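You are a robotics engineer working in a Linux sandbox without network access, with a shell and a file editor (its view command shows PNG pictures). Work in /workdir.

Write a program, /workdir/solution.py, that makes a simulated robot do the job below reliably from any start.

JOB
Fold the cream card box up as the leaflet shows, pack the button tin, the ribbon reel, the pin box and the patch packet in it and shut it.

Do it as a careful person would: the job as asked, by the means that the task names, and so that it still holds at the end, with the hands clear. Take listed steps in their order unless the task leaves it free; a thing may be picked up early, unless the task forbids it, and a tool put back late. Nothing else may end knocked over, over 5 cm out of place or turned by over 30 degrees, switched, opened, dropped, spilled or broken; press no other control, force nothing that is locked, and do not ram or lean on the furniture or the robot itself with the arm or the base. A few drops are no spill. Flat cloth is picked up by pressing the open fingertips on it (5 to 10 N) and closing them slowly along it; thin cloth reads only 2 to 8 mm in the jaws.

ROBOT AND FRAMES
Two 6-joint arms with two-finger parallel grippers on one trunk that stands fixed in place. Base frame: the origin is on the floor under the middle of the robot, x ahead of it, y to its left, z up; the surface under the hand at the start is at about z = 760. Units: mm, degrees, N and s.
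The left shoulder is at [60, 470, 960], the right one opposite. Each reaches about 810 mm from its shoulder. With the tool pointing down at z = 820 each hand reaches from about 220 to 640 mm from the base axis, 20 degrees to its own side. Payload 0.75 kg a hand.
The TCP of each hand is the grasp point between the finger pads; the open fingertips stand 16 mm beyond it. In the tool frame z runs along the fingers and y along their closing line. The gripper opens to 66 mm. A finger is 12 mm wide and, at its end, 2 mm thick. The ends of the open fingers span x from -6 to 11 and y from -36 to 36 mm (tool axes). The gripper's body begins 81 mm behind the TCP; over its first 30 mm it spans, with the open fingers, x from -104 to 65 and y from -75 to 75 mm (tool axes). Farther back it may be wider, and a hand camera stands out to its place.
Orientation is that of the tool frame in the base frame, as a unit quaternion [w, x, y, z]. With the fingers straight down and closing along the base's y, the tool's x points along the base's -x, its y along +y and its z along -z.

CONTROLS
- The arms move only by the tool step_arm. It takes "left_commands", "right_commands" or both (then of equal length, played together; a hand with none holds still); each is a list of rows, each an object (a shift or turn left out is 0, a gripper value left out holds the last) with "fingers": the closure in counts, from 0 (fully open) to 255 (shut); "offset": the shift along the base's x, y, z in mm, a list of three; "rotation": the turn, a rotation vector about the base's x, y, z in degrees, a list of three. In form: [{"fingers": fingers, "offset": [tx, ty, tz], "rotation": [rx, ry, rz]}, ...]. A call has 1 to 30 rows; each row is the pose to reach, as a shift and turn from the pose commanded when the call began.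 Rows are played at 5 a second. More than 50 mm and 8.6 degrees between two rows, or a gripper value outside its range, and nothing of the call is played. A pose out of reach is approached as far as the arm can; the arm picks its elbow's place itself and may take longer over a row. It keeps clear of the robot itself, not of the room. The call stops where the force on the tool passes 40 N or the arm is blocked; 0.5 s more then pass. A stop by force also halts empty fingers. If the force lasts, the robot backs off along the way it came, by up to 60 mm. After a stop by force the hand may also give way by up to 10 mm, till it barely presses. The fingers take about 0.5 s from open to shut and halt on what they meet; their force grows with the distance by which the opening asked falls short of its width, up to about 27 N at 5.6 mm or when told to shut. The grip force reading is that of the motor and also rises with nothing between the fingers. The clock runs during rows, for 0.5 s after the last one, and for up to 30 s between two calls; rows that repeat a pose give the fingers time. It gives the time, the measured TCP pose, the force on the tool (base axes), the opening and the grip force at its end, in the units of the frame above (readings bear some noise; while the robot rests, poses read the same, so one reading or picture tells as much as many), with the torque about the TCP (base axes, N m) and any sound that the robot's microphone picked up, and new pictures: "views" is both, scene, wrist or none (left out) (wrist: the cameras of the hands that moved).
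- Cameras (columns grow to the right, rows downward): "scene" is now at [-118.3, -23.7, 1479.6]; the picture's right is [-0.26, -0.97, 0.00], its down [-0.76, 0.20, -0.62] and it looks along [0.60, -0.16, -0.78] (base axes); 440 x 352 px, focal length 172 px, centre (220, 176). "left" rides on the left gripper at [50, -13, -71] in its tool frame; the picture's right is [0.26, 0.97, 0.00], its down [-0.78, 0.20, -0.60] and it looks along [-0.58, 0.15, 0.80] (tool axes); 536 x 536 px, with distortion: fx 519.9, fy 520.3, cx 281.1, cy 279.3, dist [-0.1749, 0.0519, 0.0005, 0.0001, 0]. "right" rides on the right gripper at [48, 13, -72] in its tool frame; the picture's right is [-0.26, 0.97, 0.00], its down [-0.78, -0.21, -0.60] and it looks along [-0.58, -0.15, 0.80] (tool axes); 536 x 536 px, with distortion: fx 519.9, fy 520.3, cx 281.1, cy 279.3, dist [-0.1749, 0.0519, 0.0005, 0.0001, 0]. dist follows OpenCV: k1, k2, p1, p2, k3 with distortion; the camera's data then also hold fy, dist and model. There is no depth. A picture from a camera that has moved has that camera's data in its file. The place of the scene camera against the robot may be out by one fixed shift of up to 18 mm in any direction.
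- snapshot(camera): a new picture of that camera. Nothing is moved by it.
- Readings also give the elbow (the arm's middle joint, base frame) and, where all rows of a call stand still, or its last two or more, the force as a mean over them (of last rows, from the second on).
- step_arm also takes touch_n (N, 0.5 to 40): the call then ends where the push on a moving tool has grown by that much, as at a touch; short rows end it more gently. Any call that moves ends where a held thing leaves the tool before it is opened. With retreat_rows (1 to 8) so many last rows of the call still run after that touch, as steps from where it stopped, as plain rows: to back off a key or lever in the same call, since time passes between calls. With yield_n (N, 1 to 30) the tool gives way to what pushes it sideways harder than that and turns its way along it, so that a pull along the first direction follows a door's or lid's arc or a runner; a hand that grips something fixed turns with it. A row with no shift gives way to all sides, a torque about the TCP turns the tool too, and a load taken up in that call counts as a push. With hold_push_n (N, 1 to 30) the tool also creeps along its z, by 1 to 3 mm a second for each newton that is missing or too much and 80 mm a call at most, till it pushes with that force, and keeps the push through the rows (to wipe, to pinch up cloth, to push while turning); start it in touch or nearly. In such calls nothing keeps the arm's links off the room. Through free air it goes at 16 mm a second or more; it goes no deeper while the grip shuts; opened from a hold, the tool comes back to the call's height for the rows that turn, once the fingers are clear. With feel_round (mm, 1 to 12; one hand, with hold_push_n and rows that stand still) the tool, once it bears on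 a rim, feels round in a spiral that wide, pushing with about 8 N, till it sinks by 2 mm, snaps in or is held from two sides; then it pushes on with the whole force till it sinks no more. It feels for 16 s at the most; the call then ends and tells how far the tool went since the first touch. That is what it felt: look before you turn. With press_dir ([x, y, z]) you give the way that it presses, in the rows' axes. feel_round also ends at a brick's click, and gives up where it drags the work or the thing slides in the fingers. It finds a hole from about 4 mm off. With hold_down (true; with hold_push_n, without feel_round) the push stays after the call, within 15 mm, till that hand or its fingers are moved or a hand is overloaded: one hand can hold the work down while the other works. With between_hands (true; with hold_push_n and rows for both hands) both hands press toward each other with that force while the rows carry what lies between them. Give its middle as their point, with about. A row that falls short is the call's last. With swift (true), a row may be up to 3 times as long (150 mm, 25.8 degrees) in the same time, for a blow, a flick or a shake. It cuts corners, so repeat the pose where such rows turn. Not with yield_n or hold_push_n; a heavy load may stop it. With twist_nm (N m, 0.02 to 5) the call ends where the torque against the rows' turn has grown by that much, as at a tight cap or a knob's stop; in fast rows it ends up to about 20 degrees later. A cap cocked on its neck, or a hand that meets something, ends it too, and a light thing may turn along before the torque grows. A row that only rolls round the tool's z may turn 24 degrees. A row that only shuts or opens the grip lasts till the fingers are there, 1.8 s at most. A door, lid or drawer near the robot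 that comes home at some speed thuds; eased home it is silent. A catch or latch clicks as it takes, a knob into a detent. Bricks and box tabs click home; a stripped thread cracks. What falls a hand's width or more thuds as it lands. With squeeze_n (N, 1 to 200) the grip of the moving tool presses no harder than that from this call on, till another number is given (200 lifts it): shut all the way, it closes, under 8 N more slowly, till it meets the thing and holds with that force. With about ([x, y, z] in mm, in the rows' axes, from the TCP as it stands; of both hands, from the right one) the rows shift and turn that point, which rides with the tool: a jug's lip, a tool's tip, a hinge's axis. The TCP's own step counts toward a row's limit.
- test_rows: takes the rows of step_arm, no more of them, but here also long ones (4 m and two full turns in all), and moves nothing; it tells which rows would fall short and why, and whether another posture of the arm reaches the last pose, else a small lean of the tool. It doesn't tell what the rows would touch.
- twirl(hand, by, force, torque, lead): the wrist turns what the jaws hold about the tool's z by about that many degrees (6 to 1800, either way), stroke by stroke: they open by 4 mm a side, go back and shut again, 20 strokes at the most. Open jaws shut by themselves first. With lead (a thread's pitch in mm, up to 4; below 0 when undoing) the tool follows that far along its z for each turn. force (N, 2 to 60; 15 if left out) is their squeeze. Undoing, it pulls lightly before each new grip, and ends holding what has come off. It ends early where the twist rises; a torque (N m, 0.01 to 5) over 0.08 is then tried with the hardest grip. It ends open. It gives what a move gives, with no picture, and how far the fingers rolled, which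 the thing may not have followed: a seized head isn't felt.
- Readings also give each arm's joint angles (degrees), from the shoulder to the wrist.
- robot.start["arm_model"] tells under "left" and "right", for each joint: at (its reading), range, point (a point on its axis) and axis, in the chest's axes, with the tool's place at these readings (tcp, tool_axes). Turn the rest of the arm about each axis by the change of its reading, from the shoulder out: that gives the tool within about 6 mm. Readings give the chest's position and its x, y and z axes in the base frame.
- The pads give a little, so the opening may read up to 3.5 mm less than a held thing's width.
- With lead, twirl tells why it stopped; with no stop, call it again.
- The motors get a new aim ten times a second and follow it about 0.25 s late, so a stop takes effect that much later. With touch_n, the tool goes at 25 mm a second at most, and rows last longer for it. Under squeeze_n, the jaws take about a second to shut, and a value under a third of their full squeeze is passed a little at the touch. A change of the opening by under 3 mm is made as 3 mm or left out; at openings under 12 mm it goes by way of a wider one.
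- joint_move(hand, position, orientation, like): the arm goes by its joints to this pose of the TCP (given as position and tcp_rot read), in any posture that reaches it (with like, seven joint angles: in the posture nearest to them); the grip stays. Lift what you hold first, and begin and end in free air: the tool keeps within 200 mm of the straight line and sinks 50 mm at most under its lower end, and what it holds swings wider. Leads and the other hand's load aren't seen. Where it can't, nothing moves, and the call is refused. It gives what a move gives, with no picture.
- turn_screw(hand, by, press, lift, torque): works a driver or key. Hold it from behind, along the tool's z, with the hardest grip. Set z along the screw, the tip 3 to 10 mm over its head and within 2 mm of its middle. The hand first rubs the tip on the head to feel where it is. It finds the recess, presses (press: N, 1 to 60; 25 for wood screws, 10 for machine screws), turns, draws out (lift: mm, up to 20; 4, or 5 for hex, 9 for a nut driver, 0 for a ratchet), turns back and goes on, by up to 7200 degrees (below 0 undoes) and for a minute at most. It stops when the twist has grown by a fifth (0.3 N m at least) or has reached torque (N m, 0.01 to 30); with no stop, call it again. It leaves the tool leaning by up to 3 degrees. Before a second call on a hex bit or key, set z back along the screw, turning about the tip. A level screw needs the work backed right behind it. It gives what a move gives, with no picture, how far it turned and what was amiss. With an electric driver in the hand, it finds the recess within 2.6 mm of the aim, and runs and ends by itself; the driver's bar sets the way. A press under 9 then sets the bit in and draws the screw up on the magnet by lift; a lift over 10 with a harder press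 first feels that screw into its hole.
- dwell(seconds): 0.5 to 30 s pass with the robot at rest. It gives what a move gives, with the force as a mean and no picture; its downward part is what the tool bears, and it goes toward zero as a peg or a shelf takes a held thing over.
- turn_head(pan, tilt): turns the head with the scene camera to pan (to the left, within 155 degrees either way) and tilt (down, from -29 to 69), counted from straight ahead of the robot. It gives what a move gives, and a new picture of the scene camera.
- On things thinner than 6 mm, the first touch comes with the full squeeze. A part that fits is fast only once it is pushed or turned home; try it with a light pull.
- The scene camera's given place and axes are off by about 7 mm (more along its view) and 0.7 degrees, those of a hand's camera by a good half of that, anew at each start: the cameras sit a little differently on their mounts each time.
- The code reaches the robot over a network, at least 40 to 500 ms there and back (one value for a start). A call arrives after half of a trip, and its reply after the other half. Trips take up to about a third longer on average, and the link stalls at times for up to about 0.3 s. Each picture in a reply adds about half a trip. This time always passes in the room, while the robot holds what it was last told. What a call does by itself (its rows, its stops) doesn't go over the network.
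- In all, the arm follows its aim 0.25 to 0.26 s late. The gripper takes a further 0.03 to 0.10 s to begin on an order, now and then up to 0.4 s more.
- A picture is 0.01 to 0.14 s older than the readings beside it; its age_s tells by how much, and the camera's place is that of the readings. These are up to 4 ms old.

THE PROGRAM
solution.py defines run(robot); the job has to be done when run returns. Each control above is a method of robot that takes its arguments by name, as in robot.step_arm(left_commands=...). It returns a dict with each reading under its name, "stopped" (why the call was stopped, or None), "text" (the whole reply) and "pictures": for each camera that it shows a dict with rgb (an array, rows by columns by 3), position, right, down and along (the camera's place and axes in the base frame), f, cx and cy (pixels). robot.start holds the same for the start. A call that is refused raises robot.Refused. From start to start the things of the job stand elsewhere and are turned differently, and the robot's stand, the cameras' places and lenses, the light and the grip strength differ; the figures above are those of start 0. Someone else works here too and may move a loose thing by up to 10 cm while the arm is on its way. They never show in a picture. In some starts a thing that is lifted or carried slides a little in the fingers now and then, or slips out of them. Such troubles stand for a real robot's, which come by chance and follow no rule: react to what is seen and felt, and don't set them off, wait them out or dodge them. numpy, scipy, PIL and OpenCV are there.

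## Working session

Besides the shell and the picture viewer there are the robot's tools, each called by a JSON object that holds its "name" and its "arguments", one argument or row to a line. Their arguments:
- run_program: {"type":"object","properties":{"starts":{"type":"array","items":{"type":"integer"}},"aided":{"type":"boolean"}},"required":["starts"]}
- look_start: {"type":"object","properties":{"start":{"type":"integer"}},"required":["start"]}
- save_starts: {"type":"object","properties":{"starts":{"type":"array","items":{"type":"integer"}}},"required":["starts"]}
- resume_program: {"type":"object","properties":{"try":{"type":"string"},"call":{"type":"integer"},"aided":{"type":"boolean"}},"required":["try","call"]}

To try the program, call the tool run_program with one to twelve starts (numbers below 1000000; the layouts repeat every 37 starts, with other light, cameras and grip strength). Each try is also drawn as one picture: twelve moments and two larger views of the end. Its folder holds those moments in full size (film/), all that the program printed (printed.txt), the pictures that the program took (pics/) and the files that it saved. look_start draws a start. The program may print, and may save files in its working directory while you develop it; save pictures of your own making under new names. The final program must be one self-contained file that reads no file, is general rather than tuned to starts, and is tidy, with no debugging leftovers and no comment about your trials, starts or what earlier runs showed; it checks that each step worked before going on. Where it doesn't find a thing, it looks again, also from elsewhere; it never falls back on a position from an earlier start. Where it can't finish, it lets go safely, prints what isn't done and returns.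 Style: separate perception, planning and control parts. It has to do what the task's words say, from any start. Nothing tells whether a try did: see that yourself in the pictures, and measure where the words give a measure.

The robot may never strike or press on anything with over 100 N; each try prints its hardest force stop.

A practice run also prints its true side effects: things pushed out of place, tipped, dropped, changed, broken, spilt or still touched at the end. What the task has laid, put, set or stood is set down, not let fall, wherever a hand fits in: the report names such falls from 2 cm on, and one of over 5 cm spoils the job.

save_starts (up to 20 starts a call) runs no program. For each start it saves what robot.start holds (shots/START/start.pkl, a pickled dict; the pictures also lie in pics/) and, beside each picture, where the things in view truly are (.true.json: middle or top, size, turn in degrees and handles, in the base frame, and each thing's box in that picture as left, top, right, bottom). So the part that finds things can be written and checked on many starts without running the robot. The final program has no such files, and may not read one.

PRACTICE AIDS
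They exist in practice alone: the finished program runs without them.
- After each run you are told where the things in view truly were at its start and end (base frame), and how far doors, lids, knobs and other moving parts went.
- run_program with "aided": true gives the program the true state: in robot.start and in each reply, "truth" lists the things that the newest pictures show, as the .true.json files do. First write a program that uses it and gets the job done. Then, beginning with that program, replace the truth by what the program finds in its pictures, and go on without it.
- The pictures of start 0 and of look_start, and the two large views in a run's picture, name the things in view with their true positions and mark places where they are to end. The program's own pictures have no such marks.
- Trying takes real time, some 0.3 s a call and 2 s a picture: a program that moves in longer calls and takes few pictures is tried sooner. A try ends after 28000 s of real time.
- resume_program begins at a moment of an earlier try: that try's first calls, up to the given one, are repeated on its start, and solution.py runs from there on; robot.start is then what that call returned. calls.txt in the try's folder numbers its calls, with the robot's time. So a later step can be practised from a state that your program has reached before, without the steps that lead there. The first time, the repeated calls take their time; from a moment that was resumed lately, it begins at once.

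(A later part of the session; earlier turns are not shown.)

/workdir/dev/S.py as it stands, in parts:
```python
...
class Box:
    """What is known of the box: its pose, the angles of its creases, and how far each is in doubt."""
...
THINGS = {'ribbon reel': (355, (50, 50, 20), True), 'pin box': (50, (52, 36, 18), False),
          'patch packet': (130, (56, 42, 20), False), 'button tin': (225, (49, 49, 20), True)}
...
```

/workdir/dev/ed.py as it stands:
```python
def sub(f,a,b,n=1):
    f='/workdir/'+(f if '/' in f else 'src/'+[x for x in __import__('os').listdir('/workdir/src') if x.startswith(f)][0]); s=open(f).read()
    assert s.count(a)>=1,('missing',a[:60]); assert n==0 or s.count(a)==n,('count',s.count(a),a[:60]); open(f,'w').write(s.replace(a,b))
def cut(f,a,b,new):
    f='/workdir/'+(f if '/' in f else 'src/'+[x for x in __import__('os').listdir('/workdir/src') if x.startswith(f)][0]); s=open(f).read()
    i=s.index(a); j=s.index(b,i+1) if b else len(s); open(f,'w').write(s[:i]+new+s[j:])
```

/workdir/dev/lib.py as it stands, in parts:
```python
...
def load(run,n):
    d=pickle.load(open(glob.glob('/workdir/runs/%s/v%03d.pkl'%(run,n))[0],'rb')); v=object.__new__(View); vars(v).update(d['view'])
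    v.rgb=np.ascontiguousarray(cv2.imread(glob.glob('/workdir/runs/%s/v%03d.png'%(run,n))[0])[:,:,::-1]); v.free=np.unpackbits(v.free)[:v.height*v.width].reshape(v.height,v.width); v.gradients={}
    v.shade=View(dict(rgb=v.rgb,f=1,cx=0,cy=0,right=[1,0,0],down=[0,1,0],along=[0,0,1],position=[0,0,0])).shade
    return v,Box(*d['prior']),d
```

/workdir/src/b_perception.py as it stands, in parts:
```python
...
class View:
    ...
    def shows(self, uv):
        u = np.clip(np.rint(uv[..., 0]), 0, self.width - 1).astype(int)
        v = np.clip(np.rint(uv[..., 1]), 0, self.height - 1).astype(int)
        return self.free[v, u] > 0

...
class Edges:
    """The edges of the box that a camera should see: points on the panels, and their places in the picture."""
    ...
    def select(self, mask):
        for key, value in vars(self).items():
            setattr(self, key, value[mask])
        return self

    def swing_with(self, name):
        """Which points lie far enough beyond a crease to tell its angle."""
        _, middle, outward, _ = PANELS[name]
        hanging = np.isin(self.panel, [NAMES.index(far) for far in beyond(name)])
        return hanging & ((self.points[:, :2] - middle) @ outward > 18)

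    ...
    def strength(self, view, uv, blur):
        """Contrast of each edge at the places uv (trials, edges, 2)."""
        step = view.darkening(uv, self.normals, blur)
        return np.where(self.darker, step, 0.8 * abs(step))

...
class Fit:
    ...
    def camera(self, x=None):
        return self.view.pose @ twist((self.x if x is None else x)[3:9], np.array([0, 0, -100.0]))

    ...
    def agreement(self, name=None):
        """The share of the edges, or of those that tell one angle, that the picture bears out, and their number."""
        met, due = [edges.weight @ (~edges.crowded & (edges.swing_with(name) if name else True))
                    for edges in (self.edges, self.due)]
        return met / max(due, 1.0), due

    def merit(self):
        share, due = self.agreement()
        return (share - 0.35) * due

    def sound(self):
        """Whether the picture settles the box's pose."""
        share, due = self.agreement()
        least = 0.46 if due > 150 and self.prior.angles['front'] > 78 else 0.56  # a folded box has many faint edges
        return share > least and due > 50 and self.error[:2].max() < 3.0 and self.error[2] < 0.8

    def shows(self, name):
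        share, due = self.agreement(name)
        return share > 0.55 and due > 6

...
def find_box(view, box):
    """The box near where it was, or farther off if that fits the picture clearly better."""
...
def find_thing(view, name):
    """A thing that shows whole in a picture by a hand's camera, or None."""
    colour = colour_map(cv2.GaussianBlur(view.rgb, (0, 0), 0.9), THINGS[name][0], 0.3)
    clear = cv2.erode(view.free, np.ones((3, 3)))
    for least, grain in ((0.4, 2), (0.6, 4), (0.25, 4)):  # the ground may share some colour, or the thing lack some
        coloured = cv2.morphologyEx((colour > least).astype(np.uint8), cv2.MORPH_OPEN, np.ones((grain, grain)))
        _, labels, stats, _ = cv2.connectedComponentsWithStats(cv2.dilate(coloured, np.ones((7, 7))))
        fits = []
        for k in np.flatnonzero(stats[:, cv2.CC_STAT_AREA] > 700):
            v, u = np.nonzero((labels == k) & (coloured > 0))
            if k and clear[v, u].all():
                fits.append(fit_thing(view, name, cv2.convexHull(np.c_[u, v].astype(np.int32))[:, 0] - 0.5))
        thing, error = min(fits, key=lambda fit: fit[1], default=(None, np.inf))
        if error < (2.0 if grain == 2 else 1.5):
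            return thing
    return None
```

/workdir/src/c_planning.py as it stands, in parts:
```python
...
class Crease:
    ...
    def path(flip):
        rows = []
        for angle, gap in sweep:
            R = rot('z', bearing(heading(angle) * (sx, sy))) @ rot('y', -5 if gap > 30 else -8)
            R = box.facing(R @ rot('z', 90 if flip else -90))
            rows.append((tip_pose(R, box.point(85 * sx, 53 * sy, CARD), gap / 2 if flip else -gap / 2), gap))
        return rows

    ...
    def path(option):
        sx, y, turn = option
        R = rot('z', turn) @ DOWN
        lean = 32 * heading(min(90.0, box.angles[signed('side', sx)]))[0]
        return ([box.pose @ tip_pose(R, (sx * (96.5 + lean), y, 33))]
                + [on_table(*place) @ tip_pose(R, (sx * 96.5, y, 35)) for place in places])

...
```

View /workdir/v/a.png

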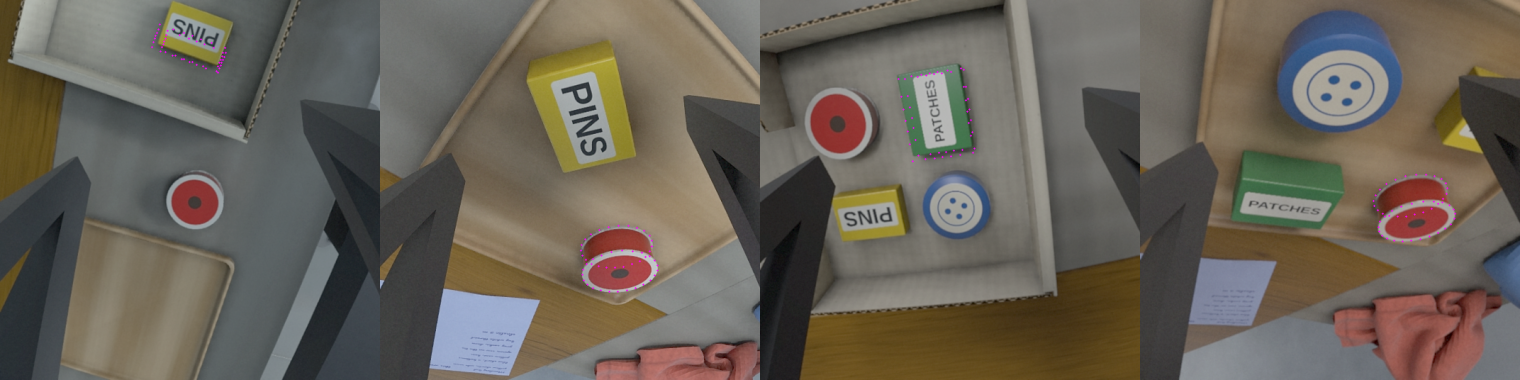

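```bash
cd /workdir/dev; cat > p1.py <<'E'
from ed import *
sub('b','''        if error < (2.0 if grain == 2 else 1.5):
''','''        if error < 2.0 and (grain == 2 or error < 1.5 and thing.size == THINGS[name][1]):
''')
E
python3 p1.py; python3 tt.py new old | cut -c1-100; cat ev.py; cat shim.py; grep -n "wing" ../runs/097_start30/log.txt | head -20
```

```text
191 266
lost []
new (('091_start17', 85), 'ribbon reel') [-4.3  8.5] 0 False
new (('091_start5', 86), 'ribbon reel') [-5.1  0.8] 0 False
new (('091_start5', 92), 'patch packet') [-4.7  5.1] -0 False
new (('091_start8', 91), 'ribbon reel') [ 12.2 -10.9] 0 False
yaw rms old/new [np.float64(0.89286332105898), np.float64(0.8903295351379881)]
import sys; sys.path.insert(0,'/workdir/dev')
from lib import *
from multiprocessing import Pool
ABBR=lambda k:k.replace('front ear','fe').replace('back ear','be').replace('side','s').replace('wing','w')
def one(a):
    run,n,show=a
    v,b,d=load(run,n)
    if not show and not any(b.doubt.values()): return None
    T,A=d['true']; t=time.time(); A=dict(A)
    fit=find_box(v,b); r=fit.box()
    A['inner']=A.get('inner',0)+A.get('top',0)-r.angles['top']; A['top']=r.angles['top']
    bad=[k for k in HINGES if abs(r.angles[k]-A.get(k,0))>6 and fit.agreement(k)[1]>6]
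    s=' '.join(map(str,(run,n,place_of(r.pose)-place_of(T),'%.2f/%.0f'%fit.agreement(),' '.join('%s=%.0f(%+.0f p%.0f %.2f/%.0f)'%(ABBR(k),A.get(k,0),r.angles[k]-A.get(k,0),b.angles[k],*fit.agreement(k)) for k in bad),'%.1fs'%(time.time()-t))))
    return s,bool(bad) or not fit.sound(),draw(v,r,fit.camera()) if show else None
if __name__=='__main__':
    ns=[int(x) for x in sys.argv[2:]]; jobs=[]
    for run in sys.argv[1].split(','):
        jobs+=[(run,int(f[-7:-4]),bool(ns)) for f in sorted(glob.glob('/workdir/runs/%s/v*.pkl'%run)) if not ns or int(f[-7:-4]) in ns]
    res=[r for r in Pool(2).map(one,jobs) if r]
    for s,bad,_ in res:
        if bad or ns: print(s)
    print(sum(b for _,b,_ in res),'of',len(res))
    if ns: montage([r[2] for r in res],min(3,len(res)))


# ---------------------------------------------------------------- dev shim
import pickle, os, traceback, copy
np.set_printoptions(precision=1,suppress=True,linewidth=200)
LOG=open('log.txt','w'); NS=[0]; ANG={}; JOB=[None]; TRUE={}; OPT={}
def log(*a): print(*a,file=LOG,flush=True)
SHORT={'left side':'side+','right side':'side-','left front ear':'front ear+','right front ear':'front ear-','left back ear':'back ear+','right back ear':'back ear-','front wall':'front','wall top':'top','inner wall':'inner','back wall':'back','lid':'lid','left lid wing':'wing+','right lid wing':'wing-','lid flap':'flap'}
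ABBR=lambda k:k.replace('front ear','fe').replace('back ear','be').replace('side','s').replace('wing','w')
def absorb(r):
    for t in r.get('truth',[]):
        n=SHORT.get(t['name'].replace('cream card box ',''))
        if n: ANG[n]=t['now']
        if t['name']=='cream card box': TRUE['box']=on_table(*t['centre'][:2],t['yaw']-180); TRUE['tilt']=t['tilt']; TRUE['z']=t['centre'][2]
        if t['name'] in THINGS: TRUE[t['name']]=t
def vec(v,f='%.1f'): return '['+' '.join(f%x for x in v)+']'
def angs(keys=None): return ' '.join('%s=%.0f'%(ABBR(k),v) for k,v in ANG.items() if abs(v)>.5 and (keys is None or k in keys))
_call=Link.call
def call(self,control,**a):
    r=_call(self,control,**a); absorb(r)
    if r.get('stopped') and 'held thing' not in r['stopped']: log('  STOP',r['stopped'][11:30],re.sub('.*limit','',r['stopped'])[:9 if 'limit' in r['stopped'] else 120],'t%.0f'%r['time_s'],' '.join('%s:%d'%(f.name,f.lineno) for f in traceback.extract_stack()[-6:-1] if f.name not in ('send','follow','call')))
    if r.get('time_s',0)>OPT.get('until',1e9): OPT.pop('until'); raise Unfinished('time')
    for l in re.findall('heard.*',r['text']): log('  SOUND',l[:60])
    for l in re.findall('.*out of reach.*',r['text'])[:1]: log('  SHORT',l[:6],l[55:170])
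    try: trace(self,control,a,r)
    except Exception as e: TR.write('trace error %r\n'%e)
    return r
TR=open('trace.txt','w'); NC=[0]; WAS={}
def trace(link,control,a,r):
    NC[0]+=1; j=JOB[0]
    if control!='step_arm' or j is None or j.box is None: return
    who='/'.join(f.name for f in traceback.extract_stack()[-9:-2] if f.name not in ('send','follow','call','run','<module>','main'))
    B=j.box.pose; out='%d t%.0f %s'%(NC[0],r['time_s'],who[-34:])
    for hand in link.hands:
        if hand.side+'_commands' in a:
            C=inv(B)@hand.now(); g=hand.opening()
            out+=' %s%s%s e%s F%s g%.0f/%.0f'%(hand.side[0],vec(apply(C,TIP-[0,g/2,0]),'%.0f'),vec(apply(C,TIP+[0,g/2,0]),'%.0f'),vec(B[:3,:3].T@hand.error(),'%.0f'),vec(B[:3,:3].T@hand.force(),'%.0f'),g,hand.reading('grasp_force'))
    ch=[k for k in ANG if abs(ANG[k]-WAS.get(k,0))>.9]; WAS.update({k:ANG[k] for k in ch})
    if 'box' in TRUE: out+=' B'+vec(place_of(inv(B)@TRUE['box']),'%.0f')+('z%.0f'%(TRUE['z']-761.5) if TRUE['z']>763.5 else '')
    TR.write(out+' '+' '.join('%s=%.0f'%(ABBR(k),ANG[k]) for k in ch)+'\n'); TR.flush()
Link.call=call
def now(): return JOB[0].link.reply['time_s']
_look=Hand.look; LAST={}
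def look(self):
    v=_look(self); NS[0]+=1; j=JOB[0]; LAST['view']=v
    cv2.imwrite('v%03d.png'%NS[0],v.rgb[:,:,::-1]); w=copy.copy(v); w.rgb=w.shade=None; w.free=np.packbits(v.free)
    pickle.dump(dict(view=vars(w),side=self.side,prior=(j.box.pose,dict(j.box.angles),dict(j.box.doubt)),true=(TRUE.get('box'),dict(ANG)),things={k:TRUE.get(k) for k in THINGS},gap=self.opening(),offsets=self.arm.offsets),open('v%03d.pkl'%NS[0],'wb'))
    return v
Hand.look=look
_result=Fit.result
def result(self): LAST['fit']=self; return _result(self)
Fit.result=result
_survey=Job.survey
def survey(self,hand,*a,**k):
    n=NS[0]
    try: _survey(self,hand,*a,**k)
    finally:
        b=self.box; f=LAST.get('fit'); e=place_of(b.pose)-place_of(TRUE['box']) if 'box' in TRUE else place_of(b.pose)
        log(' t%.0f %s v%d%s'%(now(),hand.side[0],NS[0],'(x%d)'%(NS[0]-n) if NS[0]-n>1 else ''),vec(place_of(b.pose),'%.0f'),vec(e,'%.0f'),f and '%.2f/%.0f'%f.agreement(),' '.join('%s=%.0f(%+.0f %.1f)'%(ABBR(k),ANG.get(k,0),b.angles[k]-ANG.get(k,0),f.agreement(k)[0] if f else 0) for k in HINGES if (abs(b.angles[k]-ANG.get(k,0))>4.5 and b.doubt.get(k,1)>0) or k in k_panels(a,k0)) if (k0:=k) is not None else '')
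_survey_lid=Job.survey_lid
def survey_lid(self,*a): _survey_lid(self,*a); log('  closure %.0f'%self.box.closure(),angs(['back','lid','flap']))
Job.survey_lid=survey_lid
def k_panels(a,k): return k.get('panels',a[2] if len(a)>2 else ())
Job.survey=survey
_cal=Job.calibrate
def calibrate(self,hand,*a,**k):
    _cal(self,hand,*a,**k); log(' t%.0f cal'%now(),hand.side,vec(hand.arm.offsets[:12]),vec(place_of(self.box.pose)-place_of(TRUE.get('box',np.eye(4)))))
Job.calibrate=calibrate
_bend=bend
_catch=catch_edge; CATCH=[]
def catch_edge(hand,c,start,depth,tilt):
    r=_catch(hand,c,start,depth,tilt); CATCH.extend(([tilt] if start<12 else [])+[depth+r]); return r
def bend(hand,c,start,goal,*a):
    del CATCH[:]; r=_bend(hand,c,start,goal,*a); log('  bend %.0f->%.0f d%.0f lean %d'%(start,r,c.depth(start),c.lean),vec(CATCH) if CATCH else ''); return r
_lower=lower
def lower(hand,T):
    r=_lower(hand,T)
    if not r: log('  lower blocked at',vec(hand.now()[:3,3]-T[:3,3]),'F',vec(hand.force()))
    return r
_note_things=Job.note_things
def note_things(self,view):
    r=_note_things(self,view)
    log(' t%.0f things v%d'%(now(),NS[0]),' '.join('%s%s%s'%(n.split()[-1],vec(self.things[n].place,'%.0f'),vec(self.things[n].place[:2]-TRUE[n]['centre'][:2],'%.0f') if n in TRUE else '') for n in r)); return r
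Job.note_things=note_things
_take,_put=take,put
def take(hand,hold,thing):
    r=_take(hand,hold,thing); log('  take',thing.name,hand.side[0],hold.yaw,'c%.0f'%hold.cost,r,'g%.1f/%.0f'%(hand.opening(),hand.reading('grasp_force'))); return r
def put(hand,hold,thing):
    r=_put(hand,hold,thing); log('  put',vec(thing.place,'%.0f'),r,'g%.1f'%hand.opening()); return r
def note(hand,tag,keys=None,cams=()):
    for c in cams:
        im=hand.link.picture(c)['rgb']; NS[0]+=1; cv2.imwrite('d%03d_%s_%s.jpg'%(NS[0],tag,c),(255*(im[:,:,::-1]/255.)**.6).astype(np.uint8))
    B=JOB[0].box.pose; C=inv(B)@hand.now(); g=hand.opening()
    log('  ',tag,hand.side[0],vec(apply(C,TIP-[0,g/2,0]),'%.0f'),vec(apply(C,TIP+[0,g/2,0]),'%.0f'),'F',vec(hand.force(),'%.0f'),'g%.1f/%.0f'%(g,hand.reading('grasp_force')),vec(place_of(inv(B)@TRUE['box']),'%.0f') if 'box' in TRUE else '',angs(keys or OPT.get('keys')))
_follow=Hand.follow
def follow(self,path,*a,**k):
    r=_follow(self,path,*a,**k)
    if OPT.get('trace') and (self.push.any() or OPT['trace']>1): note(self,'p%.0f'%self.push[2])
    return r
Hand.follow=follow
_servo=Hand.servo
def servo(self,*a,**k):
    t=OPT.pop('trace',0); r=_servo(self,*a,**k); OPT['trace']=t
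    if t: note(self,'s%.0f'%np.linalg.norm(self.error()),cams=OPT.get('cams',()))
    return r
Hand.servo=servo
def plain(o):
    if type(o).__name__ in ('Hand','Arm','Box','Room','Thing'): return (type(o).__name__,{k:plain(v) for k,v in vars(o).items() if k!='link'},'obj')
    if isinstance(o,dict): return {k:plain(v) for k,v in o.items()}
    return o
def unplain(o,link):
    if isinstance(o,tuple) and len(o)==3 and isinstance(o[2],str) and o[2]=='obj':
        x=object.__new__(globals()[o[0]])
        if o[0]=='Hand': x.__init__(link,o[1]['side'],None)
        if o[0]=='Room': x.__init__()
        vars(x).update({k:unplain(v,link) for k,v in o[1].items()}); return x
    if isinstance(o,dict): return {k:unplain(v,link) for k,v in o.items()}
    return o
def checkpoint(tag):
    j=JOB[0]; t=j.link.call('dwell',seconds=.5)['time_s']
    pickle.dump(dict(tag=tag,t=t,n=NS[0],ANG=ANG,TRUE=TRUE,job={k:plain(v) for k,v in vars(j).items() if k!='link'}),open('ck_%s.pkl'%tag,'wb')); log('CK',tag,t,angs())
def run(robot):
    job=JOB[0]=Job(robot); absorb(robot.start); steps=[s for _,s in job.steps()]; names=[s.__name__ for s in steps]; first=0
    if robot.start['time_s']>0:
        import glob
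        for f in sorted(glob.glob('/workdir/runs/*/ck_*.pkl'),reverse=True):
            d=pickle.load(open(f,'rb'))
            if isinstance(d,dict) and abs(d['t']-robot.start['time_s'])<.051 and np.linalg.norm(forward('right',d['job']['right'][1]['q'])[:3,3]-robot.start['right_position'])<25: break
        else: raise SystemExit('no checkpoint')
        vars(job).update({k:unplain(v,job.link) for k,v in d['job'].items()}); ANG.update(d['ANG']); TRUE.update(d['TRUE']); NS[0]=d['n']; job.left.room=job.right.room=job.room; job.link.hands=[job.left,job.right]; log('RESUME',f)
        job.things={n:t if isinstance(t,Thing) else Thing(n,(*t,place_of(job.tray)[2])) for n,t in job.things.items()}
        if job.box.angles['front']>80 and job.box.doubt.get('front',0)>0: job.box=job.box.but(TUCKED)
        first=names.index(d['tag'])+1 if d['tag'] in names else len(names); OPT['from']=d['tag']
    try:
        if 'setup' in globals(): setup(job)
        for s in steps[first:]:
            if OPT.get('before')==s.__name__: break
            s(); checkpoint(s.__name__)
        if 'extra' in globals(): extra(job)
    except Exception as e:
        log('FAIL',repr(e),[(f.name,f.lineno) for f in traceback.extract_tb(e.__traceback__)][1:]); print('FAIL',e)
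    if 'extra' not in globals(): job.finish()
    log('END',now(),angs())
```

```bash
cd /workdir; sed -n '/^class Box/,/^THINGS/p' src/a_geometry.py; sed -n '/^class Crease/,/^def plan_ear/p' src/c_planning.py
```

```text
class Box:
    """What is known of the box: its pose, the angles of its creases, and how far each is in doubt."""

    def __init__(self, T, angles=None, doubt=None):
        self.pose = T
        self.angles = {**dict.fromkeys(HINGES, 0.0), **(angles or {})}
        self.doubt = dict(doubt or {})

    def expect(self, name, angle, doubt=8.0):
        self.angles[name] = float(angle)
        self.doubt[name] = doubt

    def but(self, angles, doubt=0.0):
        """The same box with some creases at other angles."""
        return Box(self.pose, {**self.angles, **angles}, {**self.doubt, **dict.fromkeys(angles, doubt)})

    def closure(self):
        """How far the back wall and the lid are bent together; 180 when the box is shut."""
        return self.angles['back'] + self.angles['lid']

    def point(self, x, y, z):
        return apply(self.pose, (x, y, z))

    def facing(self, R):
        """A tool orientation that is given in the box's axes, counted from straight down."""
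        return self.pose[:3, :3] @ R @ DOWN

    def rim(self):
        """Points along the edges of the panels that stand off the table."""
        frames = panel_frames(self.angles)
        stack = np.array([frames[name] for name in NAMES])[SAMPLES[:, 0].astype(int)]
        points = np.einsum('nij,nj->ni', stack[:, :3], np.c_[SAMPLES[:, 1:3], [(CARD / 2, 1)] * len(SAMPLES)])
        return apply(self.pose, points[points[:, 2] > 8])


# ======================================================================================
# Model of the things to pack
# ======================================================================================

# name: hue in degrees, size (long, short, height), whether it is round
THINGS = {'ribbon reel': (355, (50, 50, 20), True), 'pin box': (50, (52, 36, 18), False),
class Crease:
    """A crease that lies on the table, seen in section: u runs outward from it, z up.

    It is bent in strokes: one fingertip stands on the card at a depth inside the crease and holds it down,
    while the hand tilts about that fingertip and closes, so that the other finger carries the panel over.
    """
    RELIEF = 0.12  # how the inner faces of the fingers draw back from their tips

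    def __init__(self, box, name, flip=False, lean=0.0, along=0.0):
        _, middle, outward, outline = PANELS[name]
        self.out = box.pose[:3, :3] @ (*outward, 0)
        self.axis = np.cross(self.out, (0, 0, 1))
        self.origin = box.point(*middle, 0) + along * self.axis
        self.upright = box.facing(rot('z', (90 if outward[0] else 0) + (180 if flip else 0)))
        self.sign = np.sign(self.upright[:, 1] @ self.out)
        self.name, self.lean = name, lean
        self.most_tilt = 50.0 if name in ('front', 'inner') else 45.0
        self.links = [(max((np.array(outline) - middle) @ outward), 0.0)]  # lengths, and bends before them
        self.first_depth, self.footing = OPEN, (0.8, 20.0)  # for the first stroke: where to aim, and where to stand
        self.detour = 0.0  # how far outside its place the hand comes down
        if name == 'inner':  # on the strip between the two creases, or the wrong one gives
            self.links, self.first_depth, self.footing = [(49.1, 0.0)], 4.0, (1.2, 5.4)
        elif name == 'front':
            self.links = [(51.1, 0.0), (6.7, box.angles['top']), (3.0, box.angles['inner'])]
            self.first_depth, self.footing, self.detour = 5.5, (-np.inf, np.inf), 16.0

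    def at(self, tilt, gap, depth, lift=0.0):
        """The tool pose with the inner fingertip on the card."""
        R = rot(self.axis, tilt) @ rot(self.out, self.lean * np.clip(tilt / 22, 0, 1)) @ self.upright
        corner = -4.9 * np.sign((rot(self.out, self.lean) @ self.upright)[2, 0]) if self.lean else 0.0
        return tip_pose(R, self.origin - depth * self.out + (0, 0, CARD + lift), -self.sign * gap / 2, corner)

    def depth_of(self, T, gap):
        """How far inside the crease the inner fingertip of a hand at T is."""
        return (self.origin - apply(T, TIP - (0, self.sign * gap / 2, 0))) @ self.out

    def extent(self):
        """Poses that span what strokes ask of the arm."""
        return [self.at(tilt, OPEN - 1.2 * tilt, 8 + 0.7 * tilt) for tilt in np.linspace(0, self.most_tilt, 6)]

    def face(self, angle, side=1):
        """Points (u, z) along the outer face of the bent panel, or with side -1 its inner face."""
        start, points = np.array([0, CARD / 2]), []
        for length, bend in self.links:
            angle += bend
            points.append(start + np.outer(np.linspace(0, length, 100), heading(angle))
                          + side * CARD / 2 * heading(angle - 90))
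            start = start + length * heading(angle)
        return np.vstack(points)

    def from_tip(self, angle, depth, tilt, side=1):
        """That face along the closing line and up the fingers, counted from the inner fingertip."""
        points = self.face(angle, side) - (-depth, CARD - 1)
        return points @ heading(tilt), points @ heading(tilt + 90)

    def gap(self, angle, depth, tilt):
        """The opening at which the outer finger touches the panel."""
        across, up = self.from_tip(angle, depth, tilt)
        return max((across - self.RELIEF * up)[up > (-3.5 if angle < 90 else 0)], default=0.0)

    def depth(self, angle):
        """How far inside the crease the inner fingertip can stand while the outer one clears the panel."""
        margin = 7.0 if angle < 15 else 5.0 if angle < 45 else 6.5
        return float(min(OPEN - margin - self.face(angle)[:, 0].max(), sum(length for length, _ in self.links) + 4,
                         self.first_depth if angle < 8 else OPEN))

    def stroke(self, start, goal, depth):
        """Rows of (angle, tilt, gap).  First the panel's edge rides on the outer finger, later its tip pushes."""
        across, up = self.from_tip(start, depth, 0)
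        edge = int(np.argmax(across)) if start < 60 else -1
        rows = []
        for angle in np.r_[np.arange(start + 5, goal - 2, 5.0), goal]:
            points = self.face(angle) - (-depth, CARD - 1)
            ride = bearing(points[edge]) - np.degrees(np.arcsin(min(1, up[edge] / np.linalg.norm(points[edge]))))
            push = bearing(points[-35])
            tilt = ride if angle < 75 else push if angle > 130 else max(ride, min(push, angle - 55))
            tilt = min(tilt, self.most_tilt)
            inner_across, inner_up = self.from_tip(angle, depth, tilt, -1)
            room = min((inner_across + self.RELIEF * inner_up)[inner_up > 3], default=99.0)
            if (ride > self.most_tilt and angle - tilt < 52) or room < 0.5:
                break
            rows.append((angle, tilt, self.gap(angle, depth, tilt)))
        return rows


def plan_crease(arm, box, name):
    options = [Crease(box, name, flip, lean) for lean in (0, 9, -9, 16, -16) for flip in (False, True)]
    return easiest(arm, options, Crease.extent,
                   lambda crease: 0.5 * abs(crease.lean) + 0.01 * abs(arm.joints(crease.at(0, OPEN, 8))[5]))


def plan_ear(arm, box, sx, sy):
```

```bash
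cd /workdir/dev; grep -n "" ../runs/097_start30/log.txt | sed -n '/CK tuck_front/,/CK crease_lid/p' | cut -c1-170; cat > t25.py <<'E'
from lib import *
for n in (61,62):
    v,b,d=load('097_start30',n)
    fit=find_box(v,b); print(n,b.angles['wing-'],b.doubt['wing-'],d['true'][1]['wing-'],fit.box().angles['wing-'],fit.agreement('wing-'),fit.merit())
    box=fit.box(); name='wing-'
    out=[]
    for angle in np.arange(-3,110,4.5):
        edges = Edges(v, Box(box.pose, {**box.angles, name: angle}), fit.camera(), [name])
        edges.select(v.shows(edges.uv) & ~edges.crowded & edges.swing_with(name))
        out.append('%.0f:%.1f/%d'%(angle,(np.clip(edges.strength(v, edges.uv[None], 1.3), -0.03, 0.15) - 0.06)[0] @ edges.weight,len(edges.uv)))
    print(' '.join(out))
E
python3 t25.py; python3 ev.py 097_start30 60 61 62
```

```text
48:CK tuck_front 972.5 fe-=90 front=90 s-=89 top=84 inner=96 be-=78 fe+=90 s+=89 be+=81
49: t976 r v48 [396 -230 -1] [5 -3 0] 0.74/124 
50:  bend 0->60 d16 lean 0 [18.0]
51: t1008 r v49 [395 -229 -1] [4 -2 -0] 0.89/187 flap=0(-1 1.0)
52:  bend 0->40 d16 lean 0 [15.8]
53: t1040 r v50 [395 -230 -1] [4 -2 -0] 0.81/214 flap=0(+2 1.0)
54:  bend 3->53 d16 lean 0 [8.0]
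55: t1074 r v51 [394 -219 -1] [4 -1 -0] 0.91/196 flap=0(-1 1.0)
56: t1092 r v52 [410 -237 0] [4 -1 0] 0.90/135 flap=0(-5 1.0)
57:  bend 0->55 d16 lean 0 [15.3]
58: t1127 r v53 [411 -241 0] [4 -2 0] 0.90/184 flap=28(+1 0.9)
59:  bend 29->104 d23 lean 0 [22.5]
60: t1160 r v54 [410 -236 -0] [3 2 -0] 0.88/242 flap=53(-1 1.0)
61: t1163 r v55 [408 -241 -0] [1 -3 -0] 0.87/196 
62:  bend 0->60 d15 lean 16 [16.7]
63: t1197 r v56 [409 -243 -1] [4 -6 -1] 0.75/230 w+=31(-1 1.0)
64:  bend 30->155 d22 lean -16 [24.0]
65: t1242 r v57 [409 -239 -1] [6 -2 -1] 0.79/298 w+=80(-0 0.9)
66:  bend 80->176 d48 lean -16 
67: t1273 r v58 [410 -241 -1] [6 -2 -1] 0.83/295 w+=100(-1 0.9)
68: t1276 r v59 [405 -238 -1] [1 1 -1] 0.86/257 
69:  bend 0->55 d15 lean 0 [13.0]
70: t1312 r v60 [408 -240 -1] [4 -1 -1] 0.75/376 w-=29(-0 0.9)
71:  bend 29->154 d22 lean 0 [23.3]
72: t1372 r v61 [425 -235 2] [5 -0 -0] 0.71/380 w-=30(+36 0.6)
73: t1392 r v62 [408 -238 0] [4 0 -1] 0.75/299 w-=30(+52 0.6)
74:  bend 82->176 d48 lean 0 
75: t1430 r v64(x2) [412 -237 -0] [5 2 -0] 0.69/510 w-=11(+76 0.7)
76:  bend 87->176 d48 lean 0 
77: t1467 r v66(x2) [416 -237 -0] [3 2 -0] 0.70/502 w-=10(+77 0.7)
78:  bend 87->176 d48 lean 0 
79: t1505 r v68(x2) [420 -238 -0] [4 2 -0] 0.69/506 w-=10(+77 0.7)
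80:  bend 87->176 d48 lean 0 
81: t1539 r v69 [425 -240 -0] [4 0 -0] 0.69/400 w-=10(+60 0.6)
82: t1560 r v70 [410 -240 -0] [4 -1 -0] 0.75/296 w-=10(+72 0.5)
83:  bend 82->176 d48 lean 0 
84: t1600 r v72(x2) [413 -237 -0] [3 2 -0] 0.68/502 w-=10(+78 0.7)
85:  bend 87->176 d48 lean 0 
86: t1637 r v74(x2) [419 -239 -1] [5 1 -1] 0.68/502 w-=10(+77 0.7)
87:CK crease_lid 1641.8 fe-=90 front=90 s-=89 top=83 inner=96 be-=78 fe+=90 s+=89 be+=81 w-=10 w+=99 flap=53
61 83.99246214423616 15.0 29.6 65.58418143935484 (np.float64(0.5586432726082469), np.float64(56.0)) 136.8336695479894
-3:-0.9/32 2:-0.9/32 6:-1.7/32 10:-2.6/32 15:-2.1/32 20:-2.3/48 24:-0.9/51 28:4.0/51 33:1.5/55 38:-2.2/56 42:-2.7/56 46:-2.9/56 51:-2.8/56 56:-3.2/56 60:-3.5/55 64:-0.5/56 69:-3.2/56 74:-4.0/55 78:-3.4/56 82:-3.2/56 87:-3.3/56 92:-3.3/56 96:-3.0/56 100:-3.0/55 105:-2.9/52 110:-3.0/51
62 65.58418143935484 2.0 29.5 81.76776734021884 (np.float64(0.5710497582124989), np.float64(57.0)) 120.61359007801552
-3:-1.4/32 2:-1.4/32 6:-1.5/32 10:-1.5/32 15:-1.0/32 20:-1.4/32 24:-1.9/32 28:1.5/32 33:3.6/51 38:-1.0/51 42:-2.6/51 46:-2.8/53 51:-2.9/54 56:-3.0/54 60:-3.2/57 64:-3.4/57 69:-3.4/57 74:-3.7/57 78:-3.7/57 82:2.0/57 87:-3.6/57 92:-4.0/57 96:-3.4/57 100:-3.3/57 105:-3.3/57 110:-3.3/56
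097_start30 60 [ 4.2 -0.8 -0.7] 0.75/376  2.9s
097_start30 61 [ 5.  -0.3 -0.5] 0.71/380 w-=30(+36 p84 0.56/56) 2.8s
097_start30 62 [ 3.7  0.1 -0.7] 0.75/299 w-=30(+52 p66 0.57/57) 2.8s
2 of 3
```

View /workdir/v/a.png

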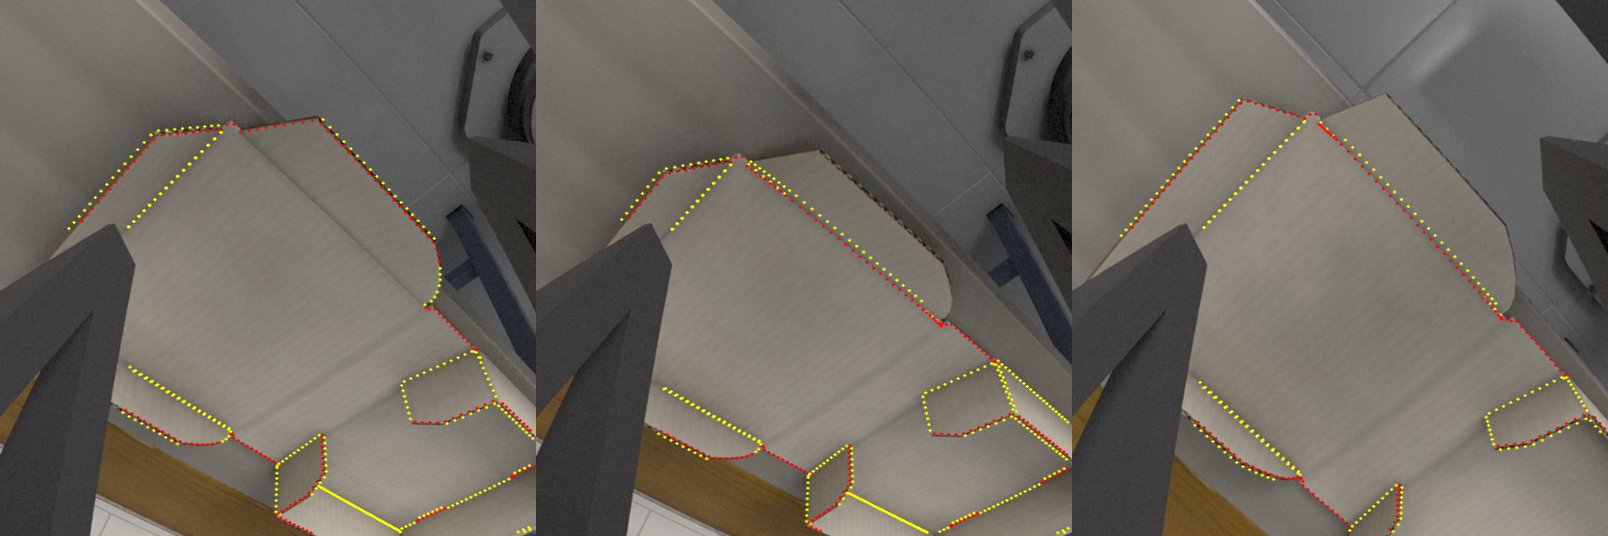

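```bash
cd /workdir/dev; cat > ev2.py <<'E'
import sys; sys.path.insert(0,'/workdir/dev')
from lib import *
from multiprocessing import Pool
def one(a):
    v,b,d=load(*a)
    ks=[k for k,x in b.doubt.items() if x>=10]
    if not ks or b.angles['back']>50: return None
    fit=find_box(v,b); r=fit.box(); A=dict(d['true'][1]); A['inner']=A.get('inner',0)+A.get('top',0)-r.angles['top']
    return a,{k:(A.get(k,0),r.angles[k],fit.shows(k) and fit.sound(),*fit.agreement(k)) for k in ks}
if __name__=='__main__':
    jobs=[(f.split('/')[-2],int(f[-7:-4])) for f in sorted(glob.glob('/workdir/runs/097_start*/v*.pkl'))]
    res=dict(r for r in Pool(2).map(one,jobs,8) if r); pickle.dump(res,open('ev2_%s.pkl'%sys.argv[1],'wb'))
    L=[(a,k,*x) for a,r in res.items() for k,x in r.items()]
    print(len(L),'unseen',sum(not x[4] for x in L),'wrong',sum(x[4] and abs(x[2]-x[3])>7 for x in L))
    for x in L:
        if x[4] and abs(x[2]-x[3])>7: print(x[0],x[1],'%.0f %.0f %.2f/%.0f'%(x[2],x[3],x[5],x[6]))
    print('unseen:',[(x[0][0][9:],x[0][1],x[1],round(x[3]-x[2])) for x in L if not x[4]])
E
time python3 ev2.py old; f(){ awk -v a=$2 -v b=$3 '{t=substr($2,2)+0} t>=a && t<=b' ../runs/$1/trace.txt | sed 's/^[0-9]* //; s/ [a-z_/]*\/\([a-z_]*\) / \1 /' | cut -c1-150 | grep -v "survey\|travel"; }; f 097_start30 1322 1368
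```

```text
436 unseen 48 wrong 15
('097_start16', 46) inner 89 77 0.65/68
('097_start20', 60) wing- 83 94 0.75/55
('097_start22', 49) inner 90 77 0.74/68
('097_start30', 61) wing- 30 66 0.56/56
('097_start30', 64) wing- 11 87 0.65/54
('097_start30', 66) wing- 10 87 0.66/54
('097_start30', 68) wing- 10 87 0.65/54
('097_start30', 69) wing- 10 70 0.56/54
('097_start30', 72) wing- 10 87 0.66/54
('097_start30', 74) wing- 10 87 0.66/54
('097_start31', 49) inner 85 77 0.67/68
('097_start31', 51) inner 91 69 0.72/74
('097_start31', 74) wing- 85 94 0.84/56
('097_start5', 32) side+ 87 74 0.73/104
('097_start5', 32) back ear+ -20 -1 0.62/8
unseen: [('13', 14, 'front ear-', 0), ('14', 35, 'front ear-', 2), ('14', 37, 'back ear-', 1), ('14', 65, 'wing+', 0), ('16', 29, 'side-', -1), ('16', 33, 'back ear+', 0), ('16', 37, 'back ear-', 1), ('16', 44, 'inner', -5), ('16', 45, 'inner', -1), ('16', 47, 'inner', -7), ('16', 48, 'inner', -3), ('16', 49, 'inner', -12), ('16', 50, 'inner', -1), ('16', 65, 'flap', 3), ('20', 14, 'back ear-', 0), ('20', 35, 'back ear-', 0), ('22', 16, 'back ear-', 1), ('22', 29, 'side+', 4), ('22', 33, 'back ear+', 8), ('22', 36, 'front ear-', -1), ('22', 37, 'front ear-', 1), ('22', 47, 'inner', -5), ('22', 48, 'inner', -1), ('23', 14, 'back ear-', 0), ('23', 36, 'back ear-', 1), ('23', 66, 'wing-', -1), ('23', 67, 'wing-', 4), ('25', 40, 'back ear+', 0), ('25', 43, 'front ear-', 3), ('25', 45, 'back ear-', 0), ('30', 34, 'back ear-', 1), ('30', 63, 'wing-', 60), ('30', 65, 'wing-', 60), ('30', 67, 'wing-', 60), ('30', 71, 'wing-', 61), ('30', 73, 'wing-', 61), ('31', 38, 'back ear+', 0), ('31', 41, 'front ear-', 0), ('31', 43, 'back ear-', 0), ('31', 48, 'inner', 0), ('31', 50, 'inner', -6), ('31', 52, 'inner', 0), ('4', 35, 'front ear-', 2), ('4', 37, 'back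 ear-', 1), ('4', 63, 'wing+', -2), ('5', 14, 'back ear-', -1), ('5', 15, 'back ear-', 0), ('5', 32, 'front ear+', 17)]
t1322 servo r[-70 -230 9][-136 -230 9] e[-1 0 -1] F[-1 0 -0] g66/0 B[-4 1 1] 
t1323 stand r[-70 -230 3][-136 -230 3] e[-0 -0 0] F[0 -0 1] g66/0 B[-4 1 1] 
t1325 press r[-70 -230 3][-136 -230 3] e[-0 -0 0] F[-0 0 14] g66/0 B[-4 1 1] 
t1326 press r[-70 -230 3][-136 -230 3] e[-0 -0 0] F[-3 -1 16] g66/0 B[-4 1 1] 
t1327 press r[-70 -230 3][-135 -230 3] e[-0 -0 0] F[-1 -2 20] g66/0 B[-4 1 1] 
t1329 catch_edge r[-70 -230 3][-132 -230 3] e[-1 -0 -0] F[-4 -1 18] g62/0 B[-4 1 1] 
t1330 catch_edge r[-70 -230 3][-129 -230 3] e[-1 0 0] F[1 -1 14] g59/7 B[-4 1 1] 
t1332 bend r[-71 -230 3][-124 -230 15] e[-1 -0 0] F[-2 0 18] g54/8 B[-4 1 1] w-=50
t1334 bend r[-73 -230 3][-121 -230 26] e[-5 0 1] F[-9 -0 28] g53/6 B[-3 2 1] w-=48
t1335 bend r[-76 -230 4][-109 -230 29] e[-6 0 1] F[-9 -0 21] g42/0 B[2 6 3] 
t1337 bend r[-73 -230 5][-100 -229 33] e[-6 0 5] F[-11 -1 27] g39/15 B[7 5 3] w-=56
t1338 bend r[-70 -230 6][-96 -229 33] e[-6 0 9] F[-12 0 30] g38/24 B[11 5 3] 
t1349 bend r[-69 -230 6][-95 -229 34] e[-7 0 11] F[-15 -1 31] g38/24 B[13 5 3] w-=56
t1360 bend r[-66 -230 6][-92 -229 33] e[-6 0 13] F[-14 1 33] g38/24 B[16 5 2] 
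t1363 bend r[-69 -230 5][-101 -229 36] e[-0 1 2] F[4 1 -2] g44/0 B[11 5 3] w-=30
t1367 bend r[-68 -231 4][-133 -230 5] e[2 -0 2] F[2 -0 -1] g66/0 B[12 5 3] 
t1368 rise r[-68 -231 11][-133 -230 11] e[2 -0 1] F[1 -0 -4] g66/0 B[12 5 3] 
real	5m50.327s
user	11m18.095s
sys	0m4.050s
```

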